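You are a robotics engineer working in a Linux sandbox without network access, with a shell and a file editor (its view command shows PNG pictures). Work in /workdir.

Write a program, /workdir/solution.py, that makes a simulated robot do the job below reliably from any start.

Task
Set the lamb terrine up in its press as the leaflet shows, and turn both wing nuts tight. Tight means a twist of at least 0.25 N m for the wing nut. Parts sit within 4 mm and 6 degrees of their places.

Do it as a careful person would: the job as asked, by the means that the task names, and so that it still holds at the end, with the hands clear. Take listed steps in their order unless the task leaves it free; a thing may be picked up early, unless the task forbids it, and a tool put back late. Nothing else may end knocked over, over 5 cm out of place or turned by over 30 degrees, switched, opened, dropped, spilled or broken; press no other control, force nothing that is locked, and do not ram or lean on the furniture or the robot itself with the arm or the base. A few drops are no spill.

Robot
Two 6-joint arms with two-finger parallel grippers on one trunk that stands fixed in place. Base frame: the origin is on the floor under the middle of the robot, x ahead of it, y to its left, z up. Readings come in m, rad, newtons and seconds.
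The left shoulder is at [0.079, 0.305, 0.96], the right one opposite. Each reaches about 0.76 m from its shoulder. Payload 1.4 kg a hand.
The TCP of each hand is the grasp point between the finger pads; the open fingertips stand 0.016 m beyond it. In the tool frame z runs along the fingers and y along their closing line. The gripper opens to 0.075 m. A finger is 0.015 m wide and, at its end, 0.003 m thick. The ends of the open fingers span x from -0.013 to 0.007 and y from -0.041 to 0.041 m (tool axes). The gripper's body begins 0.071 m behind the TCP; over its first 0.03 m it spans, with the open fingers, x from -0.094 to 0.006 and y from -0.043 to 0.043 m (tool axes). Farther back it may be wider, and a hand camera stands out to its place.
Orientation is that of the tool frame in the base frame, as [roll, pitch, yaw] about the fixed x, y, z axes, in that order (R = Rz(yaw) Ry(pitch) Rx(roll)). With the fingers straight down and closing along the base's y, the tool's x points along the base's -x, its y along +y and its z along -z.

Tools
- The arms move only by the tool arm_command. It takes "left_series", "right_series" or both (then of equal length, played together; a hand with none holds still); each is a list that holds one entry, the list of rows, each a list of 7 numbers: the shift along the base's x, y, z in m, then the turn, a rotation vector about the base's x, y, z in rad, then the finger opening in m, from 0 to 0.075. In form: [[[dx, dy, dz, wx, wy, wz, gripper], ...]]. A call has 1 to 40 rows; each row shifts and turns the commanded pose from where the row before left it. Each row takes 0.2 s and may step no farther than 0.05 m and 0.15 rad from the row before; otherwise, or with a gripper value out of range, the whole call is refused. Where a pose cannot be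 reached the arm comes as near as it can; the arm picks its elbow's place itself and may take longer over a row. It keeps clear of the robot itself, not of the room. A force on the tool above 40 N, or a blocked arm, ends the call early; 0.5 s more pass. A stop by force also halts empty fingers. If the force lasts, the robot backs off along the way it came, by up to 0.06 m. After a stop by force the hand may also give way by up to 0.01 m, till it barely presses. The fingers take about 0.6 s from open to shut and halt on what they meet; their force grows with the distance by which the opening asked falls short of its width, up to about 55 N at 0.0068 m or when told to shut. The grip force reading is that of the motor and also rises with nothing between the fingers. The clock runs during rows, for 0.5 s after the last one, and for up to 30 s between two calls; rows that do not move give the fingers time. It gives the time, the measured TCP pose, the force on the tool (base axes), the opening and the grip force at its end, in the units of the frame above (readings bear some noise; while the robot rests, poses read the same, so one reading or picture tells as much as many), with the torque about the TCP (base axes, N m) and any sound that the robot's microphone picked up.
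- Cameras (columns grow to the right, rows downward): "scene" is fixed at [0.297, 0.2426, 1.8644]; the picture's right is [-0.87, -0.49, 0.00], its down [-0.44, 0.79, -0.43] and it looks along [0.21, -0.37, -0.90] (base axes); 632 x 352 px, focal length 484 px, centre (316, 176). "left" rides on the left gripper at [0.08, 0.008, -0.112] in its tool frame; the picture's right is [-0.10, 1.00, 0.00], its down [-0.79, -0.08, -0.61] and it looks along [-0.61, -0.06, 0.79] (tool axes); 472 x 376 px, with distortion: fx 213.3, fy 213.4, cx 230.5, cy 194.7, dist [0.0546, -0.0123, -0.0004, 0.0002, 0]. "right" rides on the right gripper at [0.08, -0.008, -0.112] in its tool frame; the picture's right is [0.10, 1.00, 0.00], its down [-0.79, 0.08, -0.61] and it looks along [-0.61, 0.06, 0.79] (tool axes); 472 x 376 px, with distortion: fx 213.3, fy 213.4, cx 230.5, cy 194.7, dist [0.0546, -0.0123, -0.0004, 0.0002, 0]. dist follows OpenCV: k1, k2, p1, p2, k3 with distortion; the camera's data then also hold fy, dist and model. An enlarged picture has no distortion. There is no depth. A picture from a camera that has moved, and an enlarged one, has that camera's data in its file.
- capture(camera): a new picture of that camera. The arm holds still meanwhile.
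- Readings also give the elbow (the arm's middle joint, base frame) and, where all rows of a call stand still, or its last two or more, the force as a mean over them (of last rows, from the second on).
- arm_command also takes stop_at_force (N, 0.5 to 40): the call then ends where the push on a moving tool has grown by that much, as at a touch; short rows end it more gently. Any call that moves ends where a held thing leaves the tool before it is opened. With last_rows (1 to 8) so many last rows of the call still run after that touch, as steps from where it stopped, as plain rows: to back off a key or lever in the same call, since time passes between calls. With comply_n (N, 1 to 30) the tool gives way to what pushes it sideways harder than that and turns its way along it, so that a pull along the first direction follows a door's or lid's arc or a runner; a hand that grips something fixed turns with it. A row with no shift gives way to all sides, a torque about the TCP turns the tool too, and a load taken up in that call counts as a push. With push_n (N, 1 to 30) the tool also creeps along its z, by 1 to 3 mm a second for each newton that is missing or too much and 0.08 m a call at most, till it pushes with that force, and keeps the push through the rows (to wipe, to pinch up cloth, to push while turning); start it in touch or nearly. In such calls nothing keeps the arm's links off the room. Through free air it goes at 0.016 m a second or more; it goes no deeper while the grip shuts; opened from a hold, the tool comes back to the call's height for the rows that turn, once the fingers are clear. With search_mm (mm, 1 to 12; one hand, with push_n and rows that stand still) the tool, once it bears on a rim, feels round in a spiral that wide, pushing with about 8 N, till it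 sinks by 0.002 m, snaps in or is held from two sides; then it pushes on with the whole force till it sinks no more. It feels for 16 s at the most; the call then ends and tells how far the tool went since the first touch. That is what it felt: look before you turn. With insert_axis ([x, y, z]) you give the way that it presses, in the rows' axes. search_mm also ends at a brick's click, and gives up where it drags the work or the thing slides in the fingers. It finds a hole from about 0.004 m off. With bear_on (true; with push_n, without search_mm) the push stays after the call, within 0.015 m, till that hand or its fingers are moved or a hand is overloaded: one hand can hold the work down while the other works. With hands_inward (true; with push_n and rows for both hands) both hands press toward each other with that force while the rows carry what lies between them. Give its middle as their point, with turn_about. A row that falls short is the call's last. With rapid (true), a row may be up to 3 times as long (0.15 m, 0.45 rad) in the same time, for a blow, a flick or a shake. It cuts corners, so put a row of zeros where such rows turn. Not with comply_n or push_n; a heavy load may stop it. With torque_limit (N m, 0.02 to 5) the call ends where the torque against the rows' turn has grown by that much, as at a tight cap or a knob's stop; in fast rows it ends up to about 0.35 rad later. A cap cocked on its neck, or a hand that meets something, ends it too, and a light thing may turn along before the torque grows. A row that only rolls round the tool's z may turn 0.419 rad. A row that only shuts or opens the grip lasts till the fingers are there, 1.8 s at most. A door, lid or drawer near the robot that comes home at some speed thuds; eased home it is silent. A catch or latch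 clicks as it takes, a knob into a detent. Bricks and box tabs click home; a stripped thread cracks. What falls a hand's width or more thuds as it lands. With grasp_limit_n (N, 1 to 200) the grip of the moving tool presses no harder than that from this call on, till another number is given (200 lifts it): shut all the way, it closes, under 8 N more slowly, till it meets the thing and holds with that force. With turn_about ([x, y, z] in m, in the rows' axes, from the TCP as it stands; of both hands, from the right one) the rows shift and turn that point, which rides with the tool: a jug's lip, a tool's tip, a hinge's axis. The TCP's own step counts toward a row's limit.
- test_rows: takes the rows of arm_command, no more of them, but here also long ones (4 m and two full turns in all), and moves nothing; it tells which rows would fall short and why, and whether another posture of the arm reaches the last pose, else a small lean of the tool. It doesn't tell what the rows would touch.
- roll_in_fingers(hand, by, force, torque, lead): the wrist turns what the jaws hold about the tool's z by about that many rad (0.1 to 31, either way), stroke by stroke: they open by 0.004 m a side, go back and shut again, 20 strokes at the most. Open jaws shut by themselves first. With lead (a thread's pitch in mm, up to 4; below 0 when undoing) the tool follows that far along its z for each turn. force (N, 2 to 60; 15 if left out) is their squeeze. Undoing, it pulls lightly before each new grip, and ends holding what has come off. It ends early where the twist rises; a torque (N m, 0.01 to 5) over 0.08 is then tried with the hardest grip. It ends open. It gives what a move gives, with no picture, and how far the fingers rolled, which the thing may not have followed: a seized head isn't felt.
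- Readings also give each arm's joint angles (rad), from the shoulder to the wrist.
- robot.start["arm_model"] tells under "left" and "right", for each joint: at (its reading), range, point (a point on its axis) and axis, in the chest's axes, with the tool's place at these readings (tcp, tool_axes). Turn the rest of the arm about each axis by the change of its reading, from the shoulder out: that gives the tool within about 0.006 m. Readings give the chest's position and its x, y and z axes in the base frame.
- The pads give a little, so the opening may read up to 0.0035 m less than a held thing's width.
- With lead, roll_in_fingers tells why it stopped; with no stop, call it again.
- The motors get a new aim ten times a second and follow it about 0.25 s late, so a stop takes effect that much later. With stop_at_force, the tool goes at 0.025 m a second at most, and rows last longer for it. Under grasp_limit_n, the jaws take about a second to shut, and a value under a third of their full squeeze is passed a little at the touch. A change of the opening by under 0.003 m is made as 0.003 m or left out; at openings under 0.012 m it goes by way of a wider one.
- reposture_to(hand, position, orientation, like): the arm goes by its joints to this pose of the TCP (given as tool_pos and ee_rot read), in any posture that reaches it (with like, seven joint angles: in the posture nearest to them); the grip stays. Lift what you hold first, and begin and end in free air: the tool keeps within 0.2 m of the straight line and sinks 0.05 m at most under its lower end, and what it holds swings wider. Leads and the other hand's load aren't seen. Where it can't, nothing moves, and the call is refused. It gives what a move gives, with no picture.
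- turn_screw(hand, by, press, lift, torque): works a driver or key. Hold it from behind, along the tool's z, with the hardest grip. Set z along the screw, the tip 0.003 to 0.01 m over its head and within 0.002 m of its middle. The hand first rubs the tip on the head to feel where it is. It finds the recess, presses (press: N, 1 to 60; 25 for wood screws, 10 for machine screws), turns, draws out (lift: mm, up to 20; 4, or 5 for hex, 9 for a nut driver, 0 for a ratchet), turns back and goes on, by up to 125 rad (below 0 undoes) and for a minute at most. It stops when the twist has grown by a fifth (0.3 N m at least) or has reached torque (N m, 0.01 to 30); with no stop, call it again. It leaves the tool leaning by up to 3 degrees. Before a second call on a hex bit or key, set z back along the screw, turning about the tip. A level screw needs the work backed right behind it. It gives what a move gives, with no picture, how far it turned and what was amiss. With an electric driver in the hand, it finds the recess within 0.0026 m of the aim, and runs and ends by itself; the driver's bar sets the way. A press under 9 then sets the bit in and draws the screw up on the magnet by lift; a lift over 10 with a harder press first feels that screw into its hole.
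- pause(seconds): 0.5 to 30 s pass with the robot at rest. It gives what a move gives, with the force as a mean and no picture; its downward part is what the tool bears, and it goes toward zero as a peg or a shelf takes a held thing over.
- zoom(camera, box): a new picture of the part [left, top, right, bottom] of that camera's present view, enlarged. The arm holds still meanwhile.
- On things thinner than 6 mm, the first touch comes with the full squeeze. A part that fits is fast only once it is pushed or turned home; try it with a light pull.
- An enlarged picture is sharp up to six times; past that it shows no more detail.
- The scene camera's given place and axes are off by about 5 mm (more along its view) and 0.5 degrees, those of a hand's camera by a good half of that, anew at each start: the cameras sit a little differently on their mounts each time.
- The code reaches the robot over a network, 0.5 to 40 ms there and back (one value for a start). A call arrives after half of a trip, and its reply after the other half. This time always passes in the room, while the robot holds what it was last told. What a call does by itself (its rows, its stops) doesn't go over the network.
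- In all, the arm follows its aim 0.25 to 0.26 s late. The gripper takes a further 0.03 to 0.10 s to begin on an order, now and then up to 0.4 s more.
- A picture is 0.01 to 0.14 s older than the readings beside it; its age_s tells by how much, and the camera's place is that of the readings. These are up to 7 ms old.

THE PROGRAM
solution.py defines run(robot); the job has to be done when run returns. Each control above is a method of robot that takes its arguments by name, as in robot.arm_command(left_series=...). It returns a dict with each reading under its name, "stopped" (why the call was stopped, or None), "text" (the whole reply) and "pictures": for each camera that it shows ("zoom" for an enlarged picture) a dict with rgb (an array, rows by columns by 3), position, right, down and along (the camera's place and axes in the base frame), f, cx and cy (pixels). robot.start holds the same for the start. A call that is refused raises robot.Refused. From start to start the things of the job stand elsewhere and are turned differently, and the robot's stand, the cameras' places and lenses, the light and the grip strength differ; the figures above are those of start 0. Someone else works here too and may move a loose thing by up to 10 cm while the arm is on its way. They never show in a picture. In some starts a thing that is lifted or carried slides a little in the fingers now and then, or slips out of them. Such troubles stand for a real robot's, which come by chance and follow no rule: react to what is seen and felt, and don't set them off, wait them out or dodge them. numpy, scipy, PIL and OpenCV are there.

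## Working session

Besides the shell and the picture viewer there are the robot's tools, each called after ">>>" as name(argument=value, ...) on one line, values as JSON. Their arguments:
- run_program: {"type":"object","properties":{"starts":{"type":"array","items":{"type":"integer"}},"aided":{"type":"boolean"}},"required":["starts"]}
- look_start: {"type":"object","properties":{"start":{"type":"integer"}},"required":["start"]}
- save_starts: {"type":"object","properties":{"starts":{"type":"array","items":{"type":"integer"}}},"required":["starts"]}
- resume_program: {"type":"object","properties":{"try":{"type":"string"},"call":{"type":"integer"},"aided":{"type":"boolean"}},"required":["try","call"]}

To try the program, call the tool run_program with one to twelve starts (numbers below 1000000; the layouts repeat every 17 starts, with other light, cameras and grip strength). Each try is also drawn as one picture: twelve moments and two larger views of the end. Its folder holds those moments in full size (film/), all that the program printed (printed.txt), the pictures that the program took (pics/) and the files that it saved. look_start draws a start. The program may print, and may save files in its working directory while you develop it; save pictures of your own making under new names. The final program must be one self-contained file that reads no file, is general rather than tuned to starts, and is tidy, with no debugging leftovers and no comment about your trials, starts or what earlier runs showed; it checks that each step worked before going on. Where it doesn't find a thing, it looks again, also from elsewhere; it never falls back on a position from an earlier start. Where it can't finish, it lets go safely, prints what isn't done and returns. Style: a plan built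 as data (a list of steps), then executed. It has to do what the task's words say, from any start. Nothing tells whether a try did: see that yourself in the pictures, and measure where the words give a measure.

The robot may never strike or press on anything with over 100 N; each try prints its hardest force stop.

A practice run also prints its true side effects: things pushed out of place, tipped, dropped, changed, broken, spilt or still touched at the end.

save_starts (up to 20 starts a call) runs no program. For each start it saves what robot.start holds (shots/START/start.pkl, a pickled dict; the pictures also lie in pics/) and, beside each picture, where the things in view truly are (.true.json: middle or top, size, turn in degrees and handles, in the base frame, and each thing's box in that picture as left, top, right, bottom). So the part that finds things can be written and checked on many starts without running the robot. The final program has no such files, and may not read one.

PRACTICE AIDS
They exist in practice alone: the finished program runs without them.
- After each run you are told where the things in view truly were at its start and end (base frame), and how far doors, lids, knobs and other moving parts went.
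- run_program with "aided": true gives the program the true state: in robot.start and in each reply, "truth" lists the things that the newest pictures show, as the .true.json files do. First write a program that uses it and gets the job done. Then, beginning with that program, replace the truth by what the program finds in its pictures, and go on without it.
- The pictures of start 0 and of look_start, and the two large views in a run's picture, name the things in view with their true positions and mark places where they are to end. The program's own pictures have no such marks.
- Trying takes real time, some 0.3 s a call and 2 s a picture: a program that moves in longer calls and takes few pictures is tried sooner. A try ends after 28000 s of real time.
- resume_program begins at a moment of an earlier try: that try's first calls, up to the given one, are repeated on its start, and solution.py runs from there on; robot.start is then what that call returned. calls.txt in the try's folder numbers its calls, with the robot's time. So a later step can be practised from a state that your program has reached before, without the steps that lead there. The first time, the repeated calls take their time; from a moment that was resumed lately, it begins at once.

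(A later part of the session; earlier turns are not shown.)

```bash
cd /workdir/dev; cat i_plan.py
```

```text
# ---------------------------------------------------------------- planning

# For each part: how high it sits above the foot of the base, and how far above that it meets its guides.
SEATS = {"pan": (0.025, 0.006), "mould": (0.027, 0.003), "plate": (0.073, 0.014), "beam": (0.109, 0.063),
         "spring": (0.125, 0.047), "washer": (0.155, 0.017), "nut": (0.158, 0.014)}
HOVER = 0.04
ELBOW_ROOM = 0.012
STILL = np.eye(4)
# A move is a pair of poses: the tool is moved by the first in the base frame and by the second in its own.
TAKING = [(STILL, STILL), (STILL, pose(-UP * HOVER)), (pose(UP * HOVER), STILL), (STILL, pose(-UP * HOVER / 2))]


class Station:
    """A place at which a thing is taken or put, with the price of doing so by each hand, variant and grasp."""

    def __init__(self, hands, kind, grasps, place, moves, obstacles, skews=(), rocks=(), symmetries=None):
        self.hands, self.grasps, self.place, self.moves, self.obstacles = hands, grasps, place, moves, obstacles
        self.load = kind.load if kind else 0.0
        self.symmetries = kind.symmetries if symmetries is None else symmetries
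        slacks = np.array([ORIGIN] + [axis * sign * angle * DEG for axis, angles in ((X_AXIS, skews), (Y_AXIS, rocks))
                                      for angle in angles for sign in (1, -1)])
        holds = np.array([grasp.tool for grasp in grasps])
        pivots = pose(np.array([grasp.pinch for grasp in grasps]))
        holds = holds @ pivots @ pose(ORIGIN, Rotation.from_rotvec(slacks).as_matrix())[:, None] @ inverse(pivots)
        self.tools = (place @ self.symmetries[:, None, None] @ holds).reshape(-1, len(grasps), 4, 4)
        hull = gripper_shape(round(grasps[0].opening / MM)).hull
        above = (self.tools[..., 2, :3] @ hull.T).min(-1) + self.tools[..., 2, 3] > TABLE + MM
        slack_prices = np.tile(np.linalg.norm(slacks * [4, 2.5, 0], axis=1), len(self.symmetries))[:, None]
        self.prices = np.array([slack_prices + self.reach_prices(hand, above) for hand in hands])
        self.checked = np.zeros(len(grasps), bool)

    def reach_prices(self, hand, usable):
        distances = np.linalg.norm((self.tools[..., :3, 3] - hand.chain.foot)[..., :2], axis=-1)
        margins = np.where(usable & (distances < 0.8), np.inf, 0)
        for outer, inner in self.moves:
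            open_ = margins > 0.04
            margins[open_] = np.minimum(margins[open_], hand.postures(outer @ self.tools[open_] @ inner, self.load)[1])
        return np.where(margins > 0.04, 0.7 * np.exp(-(np.maximum(margins, 0) - 0.04) / 0.06) + distances, np.inf)

    def check(self, grasp):
        """Adds the price of coming near to other things with this grasp."""
        variants = np.flatnonzero(np.isfinite(self.prices[:, :, grasp]).any(0))
        tools = np.concatenate([outer @ self.tools[variants, grasp] @ inner for outer, inner in self.moves])
        gripper = round(self.grasps[grasp].opening / MM)
        tips, body = (clearance(shape, tools, self.obstacles, 0.015).reshape(len(self.moves), -1).min(0)
                      for shape in (gripper_shape(gripper, False), gripper_shape()))
        price = 0.6 * np.maximum(0, 1 - tips / 0.006) ** 2 + (1 - body / 0.015) ** 2
        self.prices[:, variants, grasp] += np.where((tips > MM) & (body > 2 * MM), price, np.inf)
        self.checked[grasp] = True

    def table(self):
        """The price for each hand and grasp."""
        return self.prices.min(1)

    def best(self):
        """The cheapest hand and grasp, by their numbers, or None."""
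        while True:
            table = self.table() + [grasp.cost for grasp in self.grasps]
            hand, grasp = np.unravel_index(table.argmin(), table.shape)
            if not np.isfinite(table[hand, grasp]):
                return None
            if self.checked[grasp]:
                return hand, grasp
            self.check(grasp)

    def choice(self, hand, grasp):
        """The best tool pose for this hand and grasp, and the symmetry of the thing that goes with it."""
        variant = self.prices[hand, :, grasp].argmin()
        return self.tools[variant, grasp], self.symmetries[variant * len(self.symmetries) // len(self.tools)]


def seat_place(base, name, side=0):
    return base @ pose((side * POST, 0, SEATS[name][0]))


def seat_station(hands, thing, grasps, place, obstacles):
    """Where a part goes down into its seat; a nut also has to be turned by half a turn at a time."""
    up = place[:3, 2]
    moves = [(pose(up * rise), STILL) for rise in np.linspace(SEATS[thing.name][1] + 0.015, 0, 4)]
    symmetries = thing.kind.symmetries
    if thing.name == "nut":
        symmetries = np.array([turned(UP * yaw) for yaw in np.arange(0, 360, 10) * DEG])
        moves += [(pose(up * rise) @ turned(-up * angle * DEG, place[:3, 3]), STILL)
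                  for angle in (185, 90, 45, 135) for rise in (0.017, 0)]
    return Station(hands, thing.kind, grasps, place, moves, obstacles, symmetries=symmetries)


def press_before(bench, site, name):
    """The base at a site, with the parts that come before the named one."""
    earlier = list(SEATS)[:list(SEATS).index(name)]
    return [(bench.base.shape, site)] + [(bench.named(part)[0].shape, seat_place(site, part, side)) for part in earlier
                                         for side in ((1, -1) if len(bench.named(part)) > 1 else (0,))]


def reach(bench, points):
    """How far the points lie from the nearer arm."""
    return np.min([np.linalg.norm((points - hand.chain.foot)[..., :2], axis=-1) for hand in bench.hands], axis=0)


def spots(bench, thing, reserved, movable=()):
    """Places on the boards and behind them at which the thing may be set down.

    Each comes with its price and with those of the movable things that would have to leave it first."""
    kind, boards = thing.kind, bench.floors()[:2]
    middle = (bench.boards[0].centre() + bench.boards[1].centre()) / 2
    grid = np.meshgrid(np.arange(-0.09, 0.1 if kind.small else 0.26, 0.0125), np.arange(-0.3, 0.3, 0.0125), 0.0)
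    tops = np.stack(grid, -1).reshape(-1, 3) + middle
    tops[:, 2] = ground(boards, tops)
    fixed = reserved + bench.solids([thing, *bench.boards, *movable]) + [(FITTINGS, boards[1][1])] + bench.surroundings()
    rests = kind.rests if thing.name == "nut" else kind.rests[:1]
    found = []
    for lie in lies(kind, rests, (30 if kind.small else 22.5) * DEG):
        places = shifted(lie, tops)
        feet = apply(places, kind.shape.middle + (kind.shape.hull - kind.shape.middle) * (1.3 if kind.small else 0.4))
        on_board = (ground(boards, feet.reshape(-1, 3)).reshape(len(places), -1) > TABLE + BOARD / 2).all(1)
        places = places[on_board | (tops[:, 0] > middle[0]) & (clearance(kind.shape, places, boards) > 0.01)]
        for other in fixed:
            places = places[clearance(kind.shape, places, [other], ELBOW_ROOM) >= ELBOW_ROOM]
        gaps = np.array([clearance(kind.shape, places, others, 0.03) for others in
                         [fixed] + [[(other.shape, other.place())] for other in movable]])
        blocked = gaps < ELBOW_ROOM
        prices = 0.5 * (1 - np.where(blocked, 0.03, gaps).min(0) / 0.03) + 2.5 * blocked.sum(0)
        prices += 4 * np.maximum(0, reach(bench, places[:, :3, 3]) - 0.47)
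        for _ in range(10):
            if np.isfinite(prices).any():
                best = prices.argmin()
                found.append((prices[best], places[best], list(itertools.compress(movable, blocked[1:, best]))))
                prices[np.linalg.norm(places[:, :2, 3] - places[best, :2, 3], axis=1) < 0.04] = np.inf
    beam = bench.named("beam")[0]
    if kind.small and beam.seat:
        top = flat_pose(*beam.centre() + UP * 0.008, yaw_of(beam.place()))
        found += [(0.2, top @ pose(X_AXIS * x) @ lie, []) for x in (-0.05, 0, 0.05) for lie in lies(kind, rests[:1], 30 * DEG)]
    return sorted(found, key=lambda spot: spot[0])


def station_at(bench, thing, place, obstacles, putting=False):
    """A station at which the thing lies loose."""
    kind = thing.kind
    return Station(bench.hands, kind, kind.grasps, place, TAKING, obstacles, kind.skews,
                   kind.rocks if putting and place[2, 2] > 0.9 else ())


def cheapest(start, goal, stops=()):
    """The cheapest way from one station to another, with up to two of the stops (put, take, price) on the way.

    Returns its price and its visits, each a station with the numbers of the hand and the grasp."""
    costs = np.array([grasp.cost for grasp in start.grasps])
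    while True:
        tables = [goal.table() + costs]
        if stops:
            puts, takes = (np.array([stop[k].table() for stop in stops]) for k in (0, 1))
            puts += np.array([stop[2] for stop in stops])[:, None, None] + 1.0 + costs
            onward = []
            for _ in range(2):
                onward.append((takes + tables[-1]).reshape(len(stops), -1))
                tables.append((puts + onward[-1].min(1)[:, None, None]).min(0))
        totals = (start.table() + np.array(tables)).reshape(len(tables), -1)
        count, hold = np.unravel_index(totals.argmin(), totals.shape)
        if not np.isfinite(totals[count, hold]):
            return np.inf, None
        visits = [(start, divmod(hold, len(costs)))]
        for level in range(count - 1, -1, -1):
            stop = (puts[(slice(None), *visits[-1][1])] + onward[level].min(1)).argmin()
            visits += [(stops[stop][0], visits[-1][1]), (stops[stop][1], divmod(onward[level][stop].argmin(), len(costs)))]
        visits.append((goal, visits[-1][1]))
        unchecked = [(station, grasp) for station, (_, grasp) in visits if not station.checked[grasp]]
        if not unchecked:
            return totals[count, hold], visits
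        for station, grasp in unchecked:
            station.check(grasp)


def route(bench, thing, goal):
    """The first leg of the cheapest way to bring a thing to a station.

    Returns the hand, the grasp, its tool pose and symmetry, and the station to go to."""
    obstacles = bench.obstacles([thing])
    start = station_at(bench, thing, thing.place(), obstacles)
    price, visits = cheapest(start, goal)
    if price > 3.5 and start.best():
        price, visits = cheapest(start, goal, [
            (station_at(bench, thing, place, obstacles, True), station_at(bench, thing, place, obstacles), crowding)
            for crowding, place, _ in spots(bench, thing, [])])
    if visits is None:
        raise Trouble(f"there is no way to bring the {thing.name} to its place")
    hand, grasp = visits[0][1]
    return bench.hands[hand], thing.kind.grasps[grasp], *start.choice(hand, grasp), visits[1][0]


def fetch_price(bench, site, thing, place, without=()):
    """The price of fetching a part from this place when its turn has come."""
    order = list(SEATS)
    gone = [other for other in bench.things[3:] if order.index(other.name) < order.index(thing.name)]
    press = press_before(bench, site, thing.name)
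    start = station_at(bench, thing, place, bench.obstacles([thing, bench.base, *gone, *without]) + press)
    goal = start if thing.kind.small else seat_station(bench.hands, thing, thing.kind.grasps,
                                                       seat_place(site, thing.name), press)
    return cheapest(start, goal)[0]


def plan_parking(bench, site, movers, room, waiting=()):
    """Moves the movers out of the room, in thought, and whatever lies where they are to go. Returns the moves or None."""
    if not movers:
        return []
    thing, poses = movers[0], [other.pose for other in bench.things]
    movable = [other for other in bench.things[3:] if not (other is thing or other in waiting or other.seat)]
    starts = functools.cache(lambda *gone: station_at(bench, thing, thing.place(), bench.obstacles([thing, *gone])))
    if not starts().best():
        return None
    queue = [(price - 2.3 * sum(other in movers for other in blockers), False, place, blockers)
             for price, place, blockers in spots(bench, thing, room, movable if len(waiting) < 3 else ())]
    tries = 0
    while queue and tries < (2 if waiting else 4):
        price, weighed, place, blockers = queue.pop(np.argmin([entry[0] for entry in queue]))
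        if not weighed:
            there = cheapest(starts(*blockers), station_at(bench, thing, place, bench.obstacles([thing, *blockers]), True))[0]
            back = fetch_price(bench, site, thing, place, movers + blockers) if np.isfinite(there) else np.inf
            if np.isfinite(back):
                queue.append((price + there + back - 4, True, place, blockers))
            continue
        tries += 1
        first = plan_parking(bench, site, blockers, room + [(thing.shape, place)], [*waiting, thing])
        if first is not None:
            thing.pose, done = place, [other for other, _ in first]
            rest = plan_parking(bench, site, [other for other in movers[1:] if other not in done], room,
                                [*waiting, thing, *done])
            if rest is not None:
                return first + [(thing, place)] + rest
        for other, old in zip(bench.things, poses):
            other.pose = old
    return None


def plan_carry(bench, site, without=()):
    """The poses through which both hands carry the base to a site, and each hand's tool pose in the base's frame."""
    base, start = bench.base, bench.base.place()
    obstacles = bench.obstacles([base, *without])
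    site = min(site @ base.kind.symmetries, key=lambda place: np.linalg.norm(difference(place, start)))
    for lift in np.arange(0.05, 0.125, 0.005):
        top_a, top_b = (flat_pose(*place[:2, 3], TABLE + lift, yaw_of(place)) for place in (start, site))
        across = line(top_a, top_b, 0.03)
        if clearance(base.shape, lifted(across, -0.024), obstacles).min() > 0.008:
            break
    else:
        return None
    path = np.array([start, top_a, *across, site])
    moves = [(place @ inverse(start), inner) for place in (start, site) for inner in (STILL, pose(-UP * HOVER))]
    moves += [(place @ inverse(start), STILL) for place in path[1:-1]]
    holds = {}
    for hand in bench.hands:
        symmetry = base.kind.symmetries[[int(hand.side * start[1, 0] < 0)]]
        station = Station([hand], base.kind, base.kind.grasps, start, moves, obstacles, symmetries=symmetry)
        best = station.best()
        if best is None:
            return None
        holds[hand] = inverse(start) @ station.choice(*best)[0]
    return path, holds


def footing(bench, places):
    """For places of the base, how far each foot and each post stands inside the edge of a board."""
    points = apply(places, np.r_[FEET, [(POST, 0, 0), (-POST, 0, 0)]])
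    return np.max([(board.shape.high - np.abs(apply(inverse(board.place()), points)))[..., :2].min(-1)
                   for board in bench.boards], axis=0)


def within_reach(bench, site):
    """Whether every part can be put into the press at this site."""
    return all(seat_station(bench.hands, thing, thing.kind.grasps, seat_place(site, thing.name, side),
                            press_before(bench, site, thing.name)).best() for thing, side in turns(bench))


def choose_site(bench):
    """A place on the boards at which the press can be built, and the things that have to leave first, with their spots."""
    base, boards = bench.base, bench.floors()[:2]
    middle, heading = (bench.boards[0].centre() + bench.boards[1].centre()) / 2, wrap(yaw_of(boards[0][1]), np.pi)
    places = np.array([flat_pose(middle[0] + x, middle[1] + y, TABLE + BOARD, heading + (90 + yaw) * DEG) for x, y, yaw in
                       itertools.product(np.arange(-0.1, 0.08, 0.005), np.arange(-0.18, 0.2, 0.008), (0, -4, 4))])

    def reaches():
        return reach(bench, apply(places, [(x, 0, 0) for x in (POST, -POST, 0)]))

    feet = footing(bench, places)
    places = places[(feet[:, 2:].min(1) > 0.012) & (reaches().max(1) < 0.48)
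                    & (footing(bench, shifted(places, -0.016 * X_AXIS))[:, 4:].min(1) > 0.012)]
    places = places[clearance(base.shape, places, [(FITTINGS, boards[1][1])] + bench.surroundings()) > 0.01]
    loose = [thing for thing in bench.things[3:] if not thing.seat]
    gaps = np.array([clearance(base.shape, places, [(thing.shape, thing.place())], 0.03) for thing in loose])
    prices = np.array([0.7 if thing.kind.small else 1.0 for thing in loose]) @ np.where(gaps < 0.8 * ELBOW_ROOM, 1, 0.5 - gaps / 0.06)
    # With its front feet off the board the base still stands, but it leans; with only one of them off it rocks.
    feet = footing(bench, places)
    prices += np.select([feet[:, :2].min(1) > 0.012, feet[:, :2].max(1) < -0.01], [0, 1.5], 2.5) + 25 * np.ptp(feet[:, :2], axis=1)
    prices += 15 * np.maximum(0, reaches() - 0.42).sum(1) + 50 * np.maximum(0, 0.022 - feet.min(1).clip(0.012))
    for _ in range(25):
        if not np.isfinite(prices).any():
            break
        site, blocking = places[prices.argmin()], gaps[:, prices.argmin()] < 0.8 * ELBOW_ROOM
        prices[np.linalg.norm(apply(places, base.shape.hull) - apply(site, base.shape.hull), axis=2).max(1) < 0.014] = np.inf
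        movers = list(itertools.compress(loose, blocking))
        carry = plan_carry(bench, site, movers)
        if carry and within_reach(bench, shifted(site, 0.006 * X_AXIS)):
            movers += [thing for thing in loose if thing not in movers and thing.kind.small
                       and np.isinf(fetch_price(bench, site, thing, thing.place(), movers))]
            path, holds = carry
            room = [(base.shape, site)] + [(gripper_shape(45), path[k] @ hold) for k in (0, -1) for hold in holds.values()]
            starts = {thing: station_at(bench, thing, thing.place(), bench.obstacles(movers)) for thing in movers}
            if not all(start.best() for start in starts.values()):
                continue
            lanes = [(gripper_shape(30), start.choice(*start.best())[0]) for thing, start in starts.items()
                     if thing.kind.small and np.isinf(fetch_price(bench, site, thing, thing.place(), movers))
                     and clearance(base.shape, site[None], [(thing.shape, thing.place())])[0] > 0]
            poses = [thing.pose for thing in loose]
            moves = plan_parking(bench, site, movers, room + lanes)
            carry = moves is not None and plan_carry(bench, site)
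            for thing, old in zip(loose, poses):
                thing.pose = old
            if carry:
                return site, moves
    raise Trouble("there is no site for the base within reach")


def turns(bench):
    """Each part with the side of the base that it goes to."""
    return [(thing, side) for name in SEATS for thing, side in zip(bench.named(name), (1, -1) if name in STOCK[7:] else (0,))]
```

```bash
cd /workdir/dev; cat j_skills.py k_nuts.py l_main.py
```

```text
# ---------------------------------------------------------------- taking and putting

LOOKS = pinches([ORIGIN], 0, WIDE_OPEN, range(-50, 51, 10), [-0.05], lean_cost=0.15)
HEADINGS = np.array([turned(UP * yaw * DEG) for yaw in range(0, 180, 15)])


def visit(bench, point, earlier=()):
    """Brings a hand's camera near to a point, away from the earlier places of a camera. Returns that camera."""
    station = Station(bench.hands, None, LOOKS, pose(point), [(STILL, STILL)], bench.obstacles(), symmetries=HEADINGS)
    eyes = (station.tools @ bench.hands[0].camera.pose)[..., :3, 3]
    rays = point + (eyes - point)[..., None, :] * np.linspace(0.15, 1, 24)[:, None]
    for shape, place in bench.solids():
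        station.prices += 0.6 * (shape.distance(apply(inverse(place), rays), 0.01).min(-1) < 0.006)
    for eye in earlier:
        station.prices += np.exp(-(np.linalg.norm(eyes - eye, axis=-1) / 0.12) ** 2)
    best = station.best()
    if best is None:
        raise Trouble("no camera can be brought near")
    hand = bench.hands[best[0]]
    bench.retire(bench.other(hand))
    bench.set_fingers({hand: WIDE_OPEN})
    bench.travel(hand, station.choice(*best)[0])
    return hand.camera


def confirm(bench, thing, camera, afresh=False):
    """Looks at a loose thing, and round about if it isn't as believed. Returns its support."""
    support = bench.look(camera, thing)
    for half, wanted in ((0.02, 1.0 if afresh else FOUND), (0.11, FOUND)):
        if support < wanted:
            view = bench.enlarge(camera, thing.centre()[None], half + thing.shape.size / 2)
            if bench.seek(thing, view, camera, area_round(thing.centre(), half), max(FOUND, support + 0.03)):
                support = bench.look(camera, thing)
    return support


def inspect(bench, thing):
    """Looks closely at a loose thing, from other sides if need be."""
    eyes = []
    for _ in range(3):
        camera = visit(bench, thing.centre(), eyes)
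        eyes.append(camera.place()[:3, 3])
        if confirm(bench, thing, camera, True) >= FOUND:
            bench.lay(thing)
            return
    bench.phantoms.append((thing.name, thing.pose))
    thing.pose = None
    raise Trouble(f"the {thing.name} isn't where it was")


def look_over(bench):
    """Finds every thing, and makes sure of those that have shown only from afar."""
    bench.survey()
    for thing in bench.things[2:]:
        if thing.merit < 0.8:
            inspect(bench, thing)


def watch(bench, thing, places=(), slack=0.3):
    """Looks at a held thing together with the places that it is to go to, end by end if it is long."""
    hand, hull = thing.hand, thing.shape.hull
    if not hand.holds(thing.grasp.width):
        raise Trouble(f"the {thing.name} has left the fingers")
    ends = [hull] if thing.kind.small else [np.r_[hull[side * hull[:, 0] > 0], [(side * 0.7 * hull[:, 0].max(), 0, 0)]]
                                            for side in (1, -1)]
    for shift in (slack, 5):
        thing.loosen(spread_of((shift, 0.1, shift), shift * np.array([0.7, 2.4, 0.7])), thing.grasp.point)
        supports = [] if thing.kind.small or shift < 1 and places else [bench.look(hand.camera, thing)]
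        supports += [bench.look(hand.camera, thing, np.vstack([apply(place, end) for place in (thing.place(), *places)]))
                     for end in ends if places or thing.kind.small]
        if np.mean(supports) >= SEEN:
            return
    raise Trouble(f"the {thing.name} doesn't show in the fingers")


def take(bench, thing, goal):
    """Picks a thing up so that it can go on toward the goal. Returns the next station on its way."""
    for _ in range(4):
        hand, grasp, tool, symmetry, onward = route(bench, thing, goal)
        planned = thing.pose = thing.pose @ symmetry
        hold = inverse(planned) @ tool
        bench.retire(bench.other(hand))
        bench.set_fingers({hand: grasp.opening})
        bench.travel(hand, backed(tool, HOVER))
        if confirm(bench, thing, hand.camera) < SEEN:
            raise Trouble(f"the {thing.name} isn't where it was")
        same = [Grasp(hold, grasp.point, grasp.width, grasp.opening, 0.0)]
        if np.linalg.norm(difference(thing.place(), planned) * [1, 1, 1, 0.04, 0.04, 0.04]) < 0.012 and Station(
                [hand], None, same, thing.place(), TAKING, bench.obstacles([thing]), symmetries=STILL[None]).best():
            break
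    else:
        raise Trouble(f"no grasp on the {thing.name} stays free")
    for distance in (0.016, 0):
        bench.slide({hand: backed(thing.place() @ hold, distance)})
        bench.look(hand.camera, thing, None if thing.kind.small else apply(thing.place(), grasp.point + 0.05 * STAR))
        bench.settle({hand: backed(thing.place() @ hold, distance)}, (0.6 if thing.kind.small else 1.2) * MM + distance / 20)
    bench.set_fingers({hand: 0})
    if not hand.holds(grasp.width):
        thing.loosen(spread_of(4, 10))
        raise Trouble(f"the fingers missed the {thing.name}")
    thing.grip(hand, grasp)
    hand.load = thing.kind.load
    lift(bench, thing)
    watch(bench, thing, slack=1.0)
    return onward


def lift(bench, thing):
    """Raises a held thing clear of what it lies on, or off the posts that it is on."""
    base, rise = bench.base.place(), UP * HOVER
    if clearance(thing.shape, thing.place()[None], [(POSTS, base)])[0] < 0:
        rise = base[:3, 2] * (POST_TOP + 0.03 - apply(inverse(base), thing.centre())[2])
    bench.slide({thing.hand: shifted(thing.hand.place(), rise)}, 0.008)


def let_go(bench, hand):
    """Opens the fingers and draws them back."""
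    thing, tool = hand.held, hand.place()
    bench.set_fingers({hand: thing.grasp.opening})
    thing.hand_over(None)
    hand.held, hand.load = None, 0.0
    thing.loosen(spread_of(1.5, 6 if thing.kind.small else 2))
    bench.slide({hand: backed(tool, HOVER)})


def landing(bench, thing, spot):
    """The station at which a thing can be put down as it is held."""
    kind = thing.kind
    return Station([thing.hand], kind, [thing.hold()], spot, TAKING, bench.obstacles(), kind.skews,
                   kind.rocks if spot[2, 2] > 0.9 else ())


def set_down(bench, thing, spot):
    """Puts the held thing down at a free place."""
    hand, station = thing.hand, landing(bench, thing, spot)
    if not station.best():
        raise Trouble(f"the {thing.name} can't be put down as it is held")
    tool, symmetry = station.choice(0, 0)
    place = tool @ thing.pose

    def goal(rise):
        return {hand: lifted(lowered(thing.shape, place, bench.floors()), rise) @ inverse(thing.pose)}

    bench.travel(hand, goal(HOVER)[hand])
    bench.settle(goal(HOVER), 3 * MM, 2)
    watch(bench, thing, slack=1.5)
    bench.slide(goal(0.006))
    bench.settle(goal(0.006), 1.5 * MM, 2)
    bench.slide(goal(-0.002), 0.003)
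    bench.bear([hand], -0.1)
    let_go(bench, hand)
    thing.pose = shifted(spot @ symmetry, (thing.centre() - apply(spot, thing.shape.middle)) * [1, 1, 0])
    if confirm(bench, thing, hand.camera) < SEEN:
        raise Trouble(f"the {thing.name} didn't stay where it was put")
    bench.lay(thing)


def fetch(bench, thing, goal):
    """Takes a thing, with set-downs if need be, so that it can be put at the station that goal() gives."""
    if thing.kind.small:
        inspect(bench, thing)
    for _ in range(5):
        station = goal()
        onward = take(bench, thing, station)
        if onward is station:
            return
        set_down(bench, thing, onward.place)
    raise Trouble(f"the {thing.name} can't be got into the right grasp")


def park(bench, thing, spot):
    fetch(bench, thing, lambda: station_at(bench, thing, spot, bench.obstacles([thing]), True))
    set_down(bench, thing, spot)


def put_aside(bench, thing):
    """Puts the held thing down at the best place that suits its grasp."""
    lift(bench, thing)
    watch(bench, thing, slack=3)
    spot = next((place for _, place, _ in spots(bench, thing, []) if landing(bench, thing, place).best()), None)
    if spot is None:
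        raise Trouble(f"there is no room for the {thing.name}")
    set_down(bench, thing, spot)


def free(bench, hand):
    """Lets a hand put down what it has, or give up what it has lost, and draws it back."""
    thing = hand.held
    if thing:
        bench.set_fingers({hand: 0})
        with contextlib.suppress(Trouble):
            if hand.gap > EMPTY:
                put_aside(bench, thing)
    if hand.held:
        if hand.gap > EMPTY:
            with contextlib.suppress(Trouble):
                bench.slide({hand: lowered(thing.shape, thing.place(), bench.solids()) @ inverse(thing.pose)}, 0.005)
        thing.pose = thing.hand = hand.held = None
    hand.load = 0.0
    if hand.opening < hand.gap + MM:
        bench.set_fingers({hand: min(hand.gap + 0.014, WIDE_OPEN)})
    if bench.room(hand, hand.place()[None], bench.solids(), 0.012)[0] < 0.012:
        bench.slide({hand: backed(hand.place(), HOVER)})


def swing(path):
    """The base's pose and the share of its weight that the hands bear, for each row of a carry along a path.

    The arms yield so far under the base that they count as blocked if they stand still, so a carry is a single call."""
    start, top_a, top_b, site = path[[0, 1, -2, -1]]
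    across = int(np.clip(np.linalg.norm(difference(top_b, top_a)[:3]) / 0.018, 6, 15))
    stages = [(start, 0, 0), (lifted(start, 0.01), 1, 5), (top_a, 1, 4), (top_b, 1, across), (lifted(site, 0.02), 1, 4),
              (lifted(site, -0.014), 1, 8), (lifted(site, -0.004), 0, 4)]
    rows = []
    for (a, share_a, _), (b, share_b, count) in zip(stages, stages[1:]):
        for time in np.arange(1, count + 1) / count:
            eased = time * time * (3 - 2 * time) if b is top_b else time
            rows.append((nudged(a, difference(b, a) * eased), share_a + (share_b - share_a) * time))
    return map(np.array, zip(*rows))


def carry_base(bench, site):
    """Both hands take the base by its posts and carry it to the site."""
    base, carry = bench.base, plan_carry(bench, site)
    if carry is None or clearance(base.shape, site[None], bench.solids([base, *bench.boards]))[0] < 0.004:
        raise Trouble("the way for the base isn't clear")
    path, holds = carry

    def tools(distance):
        return {hand: backed(base.place() @ hold, distance) for hand, hold in holds.items()}

    bench.set_fingers(dict.fromkeys(holds, 0.045))
    for hand in holds:
        bench.travel(hand, tools(HOVER)[hand])
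        if confirm(bench, base, hand.camera) < SEEN or apart(base.kind, base.place(), path[0]) > 0.015:
            raise Trouble("the base isn't where it was")
    bench.slide(tools(0))
    for hand in holds:
        bench.look(hand.camera, base, hand.place()[:3, 3] + 0.07 * STAR)
    bench.settle(tools(0), 1.2 * MM)
    bench.set_fingers(dict.fromkeys(holds, 0))
    if not all(hand.holds(0.008) for hand in holds):
        raise Trouble("the fingers missed a post")
    path[0] = base.place()
    holds = {hand: inverse(path[0]) @ hand.place() for hand in holds}
    places, shares = swing(path)
    series = {}
    for hand, hold in holds.items():
        hand.load = base.kind.load
        series[hand] = hand.exact(places @ hold), 0
        hand.load, hand.trim = 0.0, np.zeros(6)
    bench.send(series, shares[:, None] * base.kind.load)
    bench.bear(bench.hands, 0.0)
    left, right = (hand.place()[:3, 3] for hand in bench.hands)
    was_left, was_right = ((path[-1] @ holds[hand])[:3, 3] for hand in bench.hands)
    change = np.r_[left + right - was_left - was_right, turn_vector(align(was_left - was_right, left - right))]
    base.set(nudged(path[-1], change * [0.5, 0.5, 0, 0, 0, 1]), spread_of((6, 4, 2), (1, 2.5, 2)))
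    bench.set_fingers(dict.fromkeys(holds, 0.045))
    bench.slide({hand: backed(hand.place(), HOVER) for hand in holds})
    if min([confirm(bench, base, hand.camera) for hand in holds]) < SEEN:
        raise Trouble("the base isn't where it was put")
    bench.lay(base)


def stands_ready(bench):
    """Whether the base stands firmly where every part can be put into it."""
    place = bench.base.place()
    return (tilt_of(place) < 4.5 * DEG and footing(bench, place[None])[0, 4:].min() > 0.006
            and within_reach(bench, place))


def place_base(bench):
    """Makes room for the base within reach of the arms, and carries it there."""
    site, moves = choose_site(bench)
    for thing, spot in moves:
        park(bench, thing, spot)
    look_over(bench)
    carry_base(bench, site)
    look_over(bench)
    if not stands_ready(bench):
        raise Trouble("the base doesn't stand well")


# ---------------------------------------------------------------- building the press

SITS = 0.003


def seat_of(bench, thing, side):
    """Where a part belongs, given where the part under it has come to sit."""
    seat = seat_place(bench.base.place(), thing.name, side)
    under = {"mould": "pan", "plate": "mould"}.get(thing.name)
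    if under is None:
        return seat
    own = inverse(seat) @ bench.named(under)[0].place()
    return seat @ flat_pose(*own[:2, 3], 0, wrap(yaw_of(own), np.pi))


def misfit(bench, thing, side):
    """How far a part is from its seat, sideways and upward, where it is farthest."""
    shape = thing.shape
    own = inverse(seat_of(bench, thing, side)) @ thing.place() @ thing.kind.symmetries
    own = own[np.trace(own, axis1=1, axis2=2).argmax()]
    points = np.array([ORIGIN, UP * shape.high[2]]) if thing.kind.small else shape.hull
    sideways = np.linalg.norm((apply(own, points) - points)[:, :2], axis=1).max()
    return sideways, (apply(own, shape.hull) - shape.hull)[:, 2].max()


def rub(bench, hand, radius, twist):
    """Moves the tool once round a small level circle, twisting it to and fro about the held thing."""
    tool, middle = hand.tool_at(hand.told()), hand.held.centre()
    angles = np.linspace(0, 2.5 * np.pi, 15)
    steps = [(radius * np.cos(a), radius * np.sin(a), 0, 0, 0, twist * np.sin(2 * a)) for a in angles] + [np.zeros(6)]
    bench.follow({hand: hand.exact(np.array([nudged(tool, np.array(step), middle) for step in steps]))}, 0.003)


def line_up(bench, thing, side):
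    """Brings the held part over its seat. Returns a function that gives the tool's goal for a height over the seat."""
    hand, entry = thing.hand, SEATS[thing.name][1]
    station = seat_station([hand], thing, [thing.hold()], seat_of(bench, thing, side), bench.obstacles())
    if not station.best():
        raise Trouble(f"the {thing.name} can't be put in as it is held")
    symmetry = station.choice(0, 0)[1]

    def goal(rise):
        return {hand: seat_of(bench, thing, side) @ pose(UP * rise) @ symmetry @ inverse(thing.pose)}

    bench.travel(hand, goal(entry + 0.025)[hand])
    bench.settle(goal(entry + 0.025), 3 * MM, 2)
    bench.base.loosen(spread_of(0.3, 0.1))
    bench.look(hand.camera, bench.base)
    watch(bench, thing, slack=1.5)
    return goal


def aim_in(bench, thing, side, goal):
    """Lowers the held part until it is just over its guides, looking and correcting on the way."""
    entry = SEATS[thing.name][1]
    for rise, tolerance in ((0.012, 1.5 * MM), (0.005, 0.8 * MM), (0.003, 0.45 * MM)):
        bench.slide(goal(entry + rise), 0.005)
        if rise > 0.004:
            watch(bench, thing, [goal(entry - 0.006)[thing.hand] @ thing.pose])
        bench.settle(goal(entry + rise), tolerance, 4)


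def insert(bench, thing, side):
    """Lowers the held part into its seat and lets it go there."""
    hand, entry = thing.hand, SEATS[thing.name][1]
    goal = line_up(bench, thing, side)

    def inside():
        return misfit(bench, thing, side)[1] < max(entry - 0.004, 0.002)

    for _ in range(4):
        aim_in(bench, thing, side, goal)
        bench.slide(goal(max(entry - 0.008, -0.003)), 0.002)
        for radius in (0.002, 0.0035, 0.005):
            if inside():
                break
            bench.bear([hand], -0.2)
            rub(bench, hand, radius, 0 if thing.kind.small else 8 * radius)
        watch(bench, thing, [thing.place()], 0.8)
        hand.load = thing.kind.load
        if inside():
            break
    else:
        raise Trouble(f"the {thing.name} doesn't go in")
    if entry > 0.01:
        bench.slide(goal(-0.002), 0.004)
    bench.bear([hand], -0.15)
    if misfit(bench, thing, side)[1] > 0.003:
        rub(bench, hand, 0.002, 0 if thing.kind.small else 0.016)
    let_go(bench, hand)
    bench.look(hand.camera, thing)
    if max(misfit(bench, thing, side)) > SITS:
        raise Trouble(f"the {thing.name} doesn't sit in its place")
    thing.seat = (side,)


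def put_in(bench, name, side):
    """Fetches a part and puts it into the press, unless one has come to sit there already."""
    seat = seat_place(bench.base.place(), name, side)
    loose = [thing for thing in bench.named(name) if not thing.seat]
    for thing in loose:
        if max(misfit(bench, thing, side)) < 0.006:
            inspect(bench, thing)
            if max(misfit(bench, thing, side)) < SITS:
                thing.seat = (side,)
                return
    thing = min(loose, key=lambda thing: side * (seat[:3, 0] @ (seat[:3, 3] - thing.centre())))
    fetch(bench, thing, lambda: seat_station(bench.hands, thing, thing.kind.grasps, seat_of(bench, thing, side),
                                             bench.obstacles([thing])))
    (start_nut if name == "nut" else insert)(bench, thing, side)
# ---------------------------------------------------------------- the wing nuts

PITCH = 1.25 * MM
TIGHT = 0.45
STROKE = 184 * DEG


def on_post(bench, nut, side):
    """The nut's pose, brought onto the axis of its post."""
    own = inverse(bench.base.place()) @ nut.place()
    return bench.base.place() @ flat_pose(side * POST, 0, own[2, 3], yaw_of(own))


def screwed(place, angle):
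    """The pose of a nut after it has been turned down its thread by this angle."""
    return place @ flat_pose(0, 0, -PITCH * angle / (2 * np.pi), -angle)


def wind(bench, hand, place, hold, angle, step, **options):
    """Moves a hand along with a nut that turns from this place. Returns why it was stopped, if it was."""
    angles = np.linspace(0, angle, int(abs(angle) / step) + 2)[1:]
    tools = np.array([screwed(place, turned_by) @ hold for turned_by in angles])
    return bench.send({hand: (hand.exact(tools), hand.opening)}, **options)


def start_nut(bench, nut, side):
    goal = line_up(bench, nut, side)
    aim_in(bench, nut, side, goal)
    raise SystemExit
# ---------------------------------------------------------------- the job

def seat_step(what, name, side=0):
    return Step(what, functools.partial(put_in, name=name, side=side),
                lambda bench: any(thing.seat == (side,) for thing in bench.named(name)))


Step = collections.namedtuple("Step", "what do done")
PLAN = [
    Step("stand the base within reach", place_base, lambda bench: bench.seated() or stands_ready(bench)),
    seat_step("set the drip pan on the base", "pan"),
    seat_step("set the mould in the pan", "mould"),
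    seat_step("lay the pressing plate on the terrine", "plate"),
    seat_step("lay the beam over the posts", "beam"),
    seat_step("put the first spring on", "spring", 1),
    seat_step("put the second spring on", "spring", -1),
    seat_step("put the first washer on", "washer", 1),
    seat_step("put the second washer on", "washer", -1),
    seat_step("start the first wing nut", "nut", 1),
    seat_step("start the second wing nut", "nut", -1),
]
ATTEMPTS = 6


def attempt(bench, step, afresh):
    """Tries a step once; if afresh, with free hands and a new look at the table. Returns whether it is done."""
    try:
        if afresh:
            for hand in bench.hands:
                free(bench, hand)
            look_over(bench)
        if not step.done(bench):
            step.do(bench)
        return step.done(bench)
    except (Trouble, bench.robot.Refused) as trouble:
        print(f"{step.what}: {trouble}")
        return False


def run(robot):
    bench = Bench(robot)
    for number, step in enumerate(PLAN):
        if not any(attempt(bench, step, afresh=count or not number) for count in range(ATTEMPTS)):
            print("Not done: " + "; ".join(left.what for left in PLAN[number:]))
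            break
    for hand in bench.hands:
        with contextlib.suppress(Trouble, robot.Refused):
            free(bench, hand)
            bench.retire(hand)
```

```bash
cd /workdir/dev; cat dbg.py r2.py build.py lg.sh lib.py t6.py
```

```text
# development only: logging wrapped round the real code
import pickle,time,traceback,sys
np.set_printoptions(precision=2,suppress=True,linewidth=200)
TN={'press base':'base','drip pan':'pan','terrine mould':'mould','pressing plate':'plate','press beam':'beam','mould board':'mould board','press parts board':'parts board','press spring':'spring','thick washer':'washer','wing nut':'nut'}
class Dbg: n=0;t=0;calls=0;truth=None;log=open('log.txt','w',buffering=1);bench=None;t0=time.time();moves=[]
def say(*a):print('%4d %5.0f %5.0f'%(Dbg.calls,Dbg.t,time.time()-Dbg.t0),*a,file=Dbg.log)
class Spy:
    def __init__(s,r):s.r=r;s.start=r.start;s.Refused=r.Refused
    def __getattr__(s,k):
        def f(**kw):
            d=getattr(s.r,k)(**kw);Dbg.calls+=1;Dbg.t=d.get('t',Dbg.t);Dbg.last=d
            if d.get('truth'):Dbg.truth=d['truth']
            if d.get('stopped'):say('STOPPED',d['stopped'])
            ex=[l for l in d['text'].split('\n') if k not in('zoom','capture') and not l.startswith(('t:','left','right','chest'))]
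            if ex:say('TEXT',ex)
            return d
        return f
def versus(t):
    tr=[x for x in Dbg.truth or [] if TN.get(x['name'])==getattr(t,'name',0)]
    if not tr:return ''
    x=min(tr,key=lambda x:np.linalg.norm(x['centre']-t.centre()));return '(%.0f %.0f %.0f|%.0f/%d)'%(*((t.centre()-x['centre'])*1e3),tilt_of(t.place())/DEG,x['tilt'])
_fit=fit_edges
def fit_edges(view,*a):
    out=_fit(view,*a);Dbg.fit=(view,out[2],np.linalg.norm(out[0]));return out
_obs=Bench.observe
def observe(self,view,camera,wanted=()):
    Dbg.fit=None;Dbg.bench=self;sup=_obs(self,view,camera,wanted);Dbg.n+=1
    say('  see',Dbg.n,camera.name,'f%.0f'%view.f,'z%.1f'%(Dbg.fit[2] if Dbg.fit else -1),' '.join('%s%s %.2f%s'%('*'*(t in wanted),getattr(t,'name','fingers')[:7].replace(' ','_'),s,versus(t) if t in wanted else '') for t,s in sup.items()))
    if Dbg.fit and view.width<1000:
        back=inverse(camera.place());pickle.dump(dict(png=cv2.imencode('.png',view.rgb)[1],f=view.f,centre=view.centre,cast=view.cast,tool=camera.hand and back@camera.hand.place(),gap=camera.hand and camera.hand.gap,things=[(t.name,back@t.place(),sup.get(t),t in wanted,versus(t)) for t in self.known()]),open('look%03d.pkl'%Dbg.n,'wb'))
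    k=1 if view.width>1000 else 2;im=cv2.resize(view.rgb[...,::-1],None,fx=k,fy=k,interpolation=cv2.INTER_CUBIC)
    for c in (Dbg.fit[1] if Dbg.fit else []):
        for u in (c.pixels+.5)*k-.5:
            if abs(u).max()<1e4:cv2.circle(im,(int(u[0]*16),int(u[1]*16)),20,(255,0,255),-1,cv2.LINE_AA,4)
    cv2.putText(im,'%d %s'%(Dbg.n,camera.name),(8,40),0,1.4,(0,255,255),3);cv2.imwrite('see%03d.jpg'%Dbg.n,im);return sup
Bench.observe=observe
_send=Bench.send
def send(self,series,*a,**kw):
    r=_send(self,series,*a,**kw)
    for h,(p,o) in series.items():Dbg.moves.append(dict(n=Dbg.calls,h=h.name,aim=h.aim,goal=p[-1],q=h.angles,load=h.load,tau=h.torques(h.angles)[1],gap=h.gap,m=h.moment,f=Dbg.last[h.name+'_wrist_force'],rows=len(p)))
    return r
Bench.send=send
def dump(b,name):
    pickle.dump(dict(things=[(t.name,t.pose) for t in b.things],errors=[h.errors for h in b.hands],start={k:v for k,v in b.robot.start.items()},moves=Dbg.moves),open(name,'wb'))
import io
class _P(pickle.Pickler):
    def persistent_id(s,o):
        if isinstance(o,type) and globals().get(o.__name__) is o and o.__module__==Bench.__module__:return ('c',o.__name__)
        if isinstance(o,Spy):return ('r',0)
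        for t in Dbg.bench.things:
            if o is t.kind:return ('k',t.name)
            if o is t.shape:return ('s',t.name)
def save_state(b,step,extra=None):
    Dbg.bench=b;f=open('state%02d.pkl'%step,'wb');_P(f).dump((b,step,Dbg.calls,Dbg.n,extra));f.close();say('STATE',step,'call',Dbg.calls)
    pickle.dump(Dbg.moves,open('moves.pkl','wb'))
def load_state(path,spy):
    kinds=make_kinds()
    class U(pickle.Unpickler):
        def persistent_load(s,p):return {'c':lambda:globals()[p[1]],'r':lambda:spy,'k':lambda:kinds[p[1]],'s':lambda:kinds[p[1]].shape}[p[0]]()
    b,step,Dbg.calls,Dbg.n,extra=U(open(path,'rb')).load();Dbg.bench=b;return b,step,extra
def brief(a):
    if isinstance(a,Thing):return a.name
    if isinstance(a,Hand):return a.name
    if isinstance(a,np.ndarray) and a.shape==(4,4):return '[%.0f %.0f %.0f t%.0f y%.0f]'%(*a[:3,3]*1e3,tilt_of(a)/DEG,yaw_of(a)/DEG)
    if isinstance(a,(int,str)):return str(a)
    if isinstance(a,float):return '%.4g'%a
    return ''
def traced(name):
    f=globals()[name]
    def g(*a,**k):
        say(name,*filter(None,map(brief,a)));r=f(*a,**k)
        if name=='route':say('   ->',r[0].name,'lean %.0f'%np.degrees(np.arccos(-r[2][2,2])),'w%.0f'%(r[1].width*1e3),brief(r[2]),'to',brief(r[4].place))
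        if name=='choose_site':say('   -> site',brief(r[0]),[(t.name,brief(p)) for t,p in r[1]])
        return r
    globals()[name]=g
for _n in 'free put_aside choose_site route inspect take set_down let_go carry_base line_up aim_in insert rub park'.split():traced(_n)
_misfit=misfit
def misfit(b,t,side):
    r=_misfit(b,t,side);say('  misfit',t.name,'%.1f %.1f'%(r[0]*1e3,r[1]*1e3));return r
_settle=Bench.settle
def settle(self,goals,*a,**k):
    e=lambda:' '.join('%.1f %.1f %.1f a%.1f'%(*-difference(t,h.place())[:3]*1e3,np.linalg.norm(difference(t,h.place())[3:])/DEG) for h,t in goals.items())
    e0=e();n=Dbg.calls;_settle(self,goals,*a,**k);say('  settle',e0,'> %dx >'%(Dbg.calls-n),e())
Bench.settle=settle
_sf=Bench.set_fingers
def set_fingers(self,o):
    _sf(self,o)
    if 0 in o.values():say('  shut',[round(h.gap*1e3,1) for h in o])
Bench.set_fingers=set_fingers
RESUME=None;ATTEMPTS=4
_attempt=attempt
def attempt(b,step,afresh):
    save_state(b,Dbg.k,PLAN.index(step));Dbg.k+=1;say('STEP',step.what,afresh);return _attempt(b,step,afresh)
def print(*a,_p=print,**k):
    if k:_p(*a,**k)
    else:say('PRINT',*a)
_run=run;Dbg.k=0
def run(robot):
    spy=Spy(robot)
    try:
        if RESUME:
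            b,Dbg.k,n=load_state(RESUME,spy)
            for step in PLAN[n:]:
                if not any(attempt(b,step,afresh=c or AFRESH and step is PLAN[n]) for c in range(ATTEMPTS)):break
        else:_run(spy)
    except BaseException as e:
        say('END',traceback.format_exc()[-700:] if not isinstance(e,(Trouble,SystemExit)) else repr(e))
    save_state(Dbg.bench,99,None)
AFRESH=False
import sys,glob
mods=sorted(glob.glob('/workdir/dev/[a-m]_*.py'))
s='\n\n\n'.join(open(f).read().strip('\n') for f in mods)+'\n'
for extra in sys.argv[1:]:s+='\n\n'+open('/workdir/dev/'+extra).read()
open('/workdir/solution.py','w').write(s);compile(s,'solution.py','exec');print(s.count('\n'),'lines')
#!/bin/bash
# lg.sh RUN [from-line-pattern] : compact log
f=/workdir/runs/$1/log.txt
sed -E 's/^ *([0-9]+) +([0-9]+) +[0-9]+ /\1 /; /  see /{s/ (mould_b|parts_b|base|mould|pan|plate|beam|spring|nut|washer) [01]\.[0-9]+//g}' $f | awk -v p="${2:-.}" 'f||$0~p{f=1;print}' | cut -c1-${3:-170}
import glob,pickle,time,sys,os
for f in sorted(glob.glob('/workdir/dev/[a-m]_*.py')):exec(compile(open(f).read(),f,'exec'))
np.set_printoptions(precision=3,suppress=True,linewidth=190)
TN={'press base':'base','drip pan':'pan','terrine mould':'mould','pressing plate':'plate','press beam':'beam','mould board':'mould board','press parts board':'parts board','press spring':'spring','thick washer':'washer','wing nut':'nut'}
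def draw(v,cs,k=1,im=None,col=(0,0,255)):
    if im is None:im=cv2.resize(v.rgb[...,::-1],None,fx=k,fy=k,interpolation=cv2.INTER_CUBIC)
    for c in cs:
        for u in (c.pixels+.5)*k-.5:cv2.circle(im,(int(u[0]*16),int(u[1]*16)),12,col,-1,cv2.LINE_AA,4)
    return im
def sheet(ims,cols,w,h,out='/tmp/v.png'):
    M=np.zeros((-(-len(ims)//cols)*h,cols*w,3),np.uint8)
    for k,i in enumerate(ims):
        s=min(w/i.shape[1],h/i.shape[0]);i=cv2.resize(i,(int(i.shape[1]*s),int(i.shape[0]*s)),interpolation=cv2.INTER_AREA);M[k//cols*h:k//cols*h+i.shape[0],k%cols*w:k%cols*w+i.shape[1]]=i
    cv2.imwrite(out,M)
# helpers for offline work with saved states
import os
_src=open('/workdir/dev/lib.py').read();exec(_src)
_d=open('/workdir/dev/dbg.py').read();import io,traceback
class Spy:pass
exec(_d[_d.index('def load_state'):_d.index('def brief')])
class Dbg:pass
def state(run,k):return load_state(f'/workdir/runs/{run}/state{k:02d}.pkl',None)
```

```bash
cd /workdir/runs; ls 018_start1 | grep -v -E "^(look|see)" ; cat 018_start1/printed.txt | head -50; ls 005_start5/pics | head -60; cat ../shots/0/pics/000_scene.true.json | head -c 3500
```

```text
calls.txt
film
film.png
log.txt
moves.pkl
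pics
printed.txt
solution.py
state00.pkl
state01.pkl
state02.pkl
state03.pkl
state04.pkl
state05.pkl
state99.pkl
000_left.json
000_left.png
000_right.json
000_right.png
000_scene.json
000_scene.png
006_right.json
006_right.png
007_zoom.json
007_zoom.png
012_right.json
012_right.png
013_zoom.json
013_zoom.png
018_right.json
018_right.png
019_zoom.json
019_zoom.png
023_right.json
023_right.png
024_zoom.json
024_zoom.png
029_right.json
029_right.png
030_zoom.json
030_zoom.png
035_right.json
035_right.png
036_zoom.json
036_zoom.png
041_right.json
041_right.png
042_zoom.json
042_zoom.png
046_right.json
046_right.png
047_zoom.json
047_zoom.png
052_right.json
052_right.png
053_zoom.json
053_zoom.png
058_right.json
058_right.png
059_zoom.json
059_zoom.png
063_right.json
063_right.png
064_zoom.json
064_zoom.png
069_right.json
069_right.png
070_zoom.json
070_zoom.png
075_right.json
075_right.png
076_zoom.json
076_zoom.png
080_right.json
080_right.png
{"time_s": 0.0, "things": [{"name": "press base", "centre": [0.739, -0.085, 0.816], "size": [0.26, 0.125, 0.172], "yaw": -97.0, "tilt": 0, "foot_top_z": [0.73, 0.902], "box": [176, 124, 281, 241]}, {"name": "drip pan", "centre": [0.57, 0.065, 0.748], "size": [0.175, 0.089, 0.016], "yaw": -90.0, "tilt": 0, "foot_top_z": [0.74, 0.756], "box": [218, 230, 288, 311]}, {"name": "terrine mould", "centre": [0.474, 0.037, 0.77], "size": [0.15, 0.058, 0.06], "yaw": 93.0, "tilt": 0, "foot_top_z": [0.74, 0.8], "box": [268, 240, 320, 314]}, {"name": "pressing plate", "centre": [0.515, -0.077, 0.758], "size": [0.142, 0.05, 0.036], "yaw": 0.0, "tilt": 0, "foot_top_z": [0.74, 0.776], "box": [275, 209, 335, 253]}, {"name": "press beam", "centre": [0.583, -0.275, 0.748], "size": [0.25, 0.03, 0.016], "yaw": -90.0, "tilt": 0, "foot_top_z": [0.74, 0.756],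 "box": [291, 116, 348, 197]}, {"name": "press spring", "centre": [0.625, -0.139, 0.745], "size": [0.019, 0.018, 0.03], "yaw": -56.0, "tilt": 0, "foot_top_z": [0.73, 0.76], "box": [275, 185, 283, 195]}, {"name": "thick washer", "centre": [0.515, -0.31, 0.749], "size": [0.025, 0.024, 0.003], "yaw": 90.0, "tilt": 0, "foot_top_z": [0.748, 0.751], "box": [345, 152, 354, 160]}, {"name": "press spring", "centre": [0.5, -0.214, 0.755], "size": [0.019, 0.018, 0.03], "yaw": -15.0, "tilt": 0, "foot_top_z": [0.74, 0.77], "box": [333, 181, 341, 192]}, {"name": "thick washer", "centre": [0.515, -0.37, 0.749], "size": [0.025, 0.024, 0.003], "yaw": 90.0, "tilt": 0, "foot_top_z": [0.748, 0.751], "box": [355, 134, 365, 143]}, {"name": "wing nut", "centre": [0.413, -0.129, 0.742], "size": [0.043, 0.016, 0.02], "yaw": -114.0, "tilt": 90, "foot_top_z": [0.734, 0.75], "box": [345, 228, 360, 241]}, {"name": "wing nut", "centre": [0.442, -0.398, 0.748], "size": [0.043, 0.016, 0.02], "yaw": 125.0, "tilt": 90, "foot_top_z": [0.74, 0.756], "box": [384, 135, 394, 150]}, {"name": "spout cap", "centre": [0.442, 0.31, 0.748], "size": [0.029, 0.029, 0.017], "yaw": 90.0, "tilt": 0, "foot_top_z": [0.74, 0.757]}, {"name": "goat cheese round", "centre": [0.417, 0.523, 0.748], "size": [0.04, 0.04, 0.016], "yaw": 90.0, "tilt": 0, "foot_top_z": [0.74, 0.756]}, {"name": "mixing wheel", "centre": [0.442, 0.225, 0.754], "size": [0.046, 0.044, 0.028], "yaw": 90.0, "tilt": 0, "foot_top_z": [0.74, 0.768]}, {"name": "shaker lid", "centre": [0.527, 0.318, 0.766], "size": [0.06, 0.06, 0.053], "yaw": 90.0, "tilt": 0, "foot_top_z": [0.74, 0.793]}, {"name": "drying board", "centre": [0.487, 0.27, 0.739], "size": [0.175, 0.165, 0.018], "yaw": -90.0, "tilt": 0, "foot_top_z": [0.73, 0.748], "box": [204, 315, 287, 352]}]}
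```

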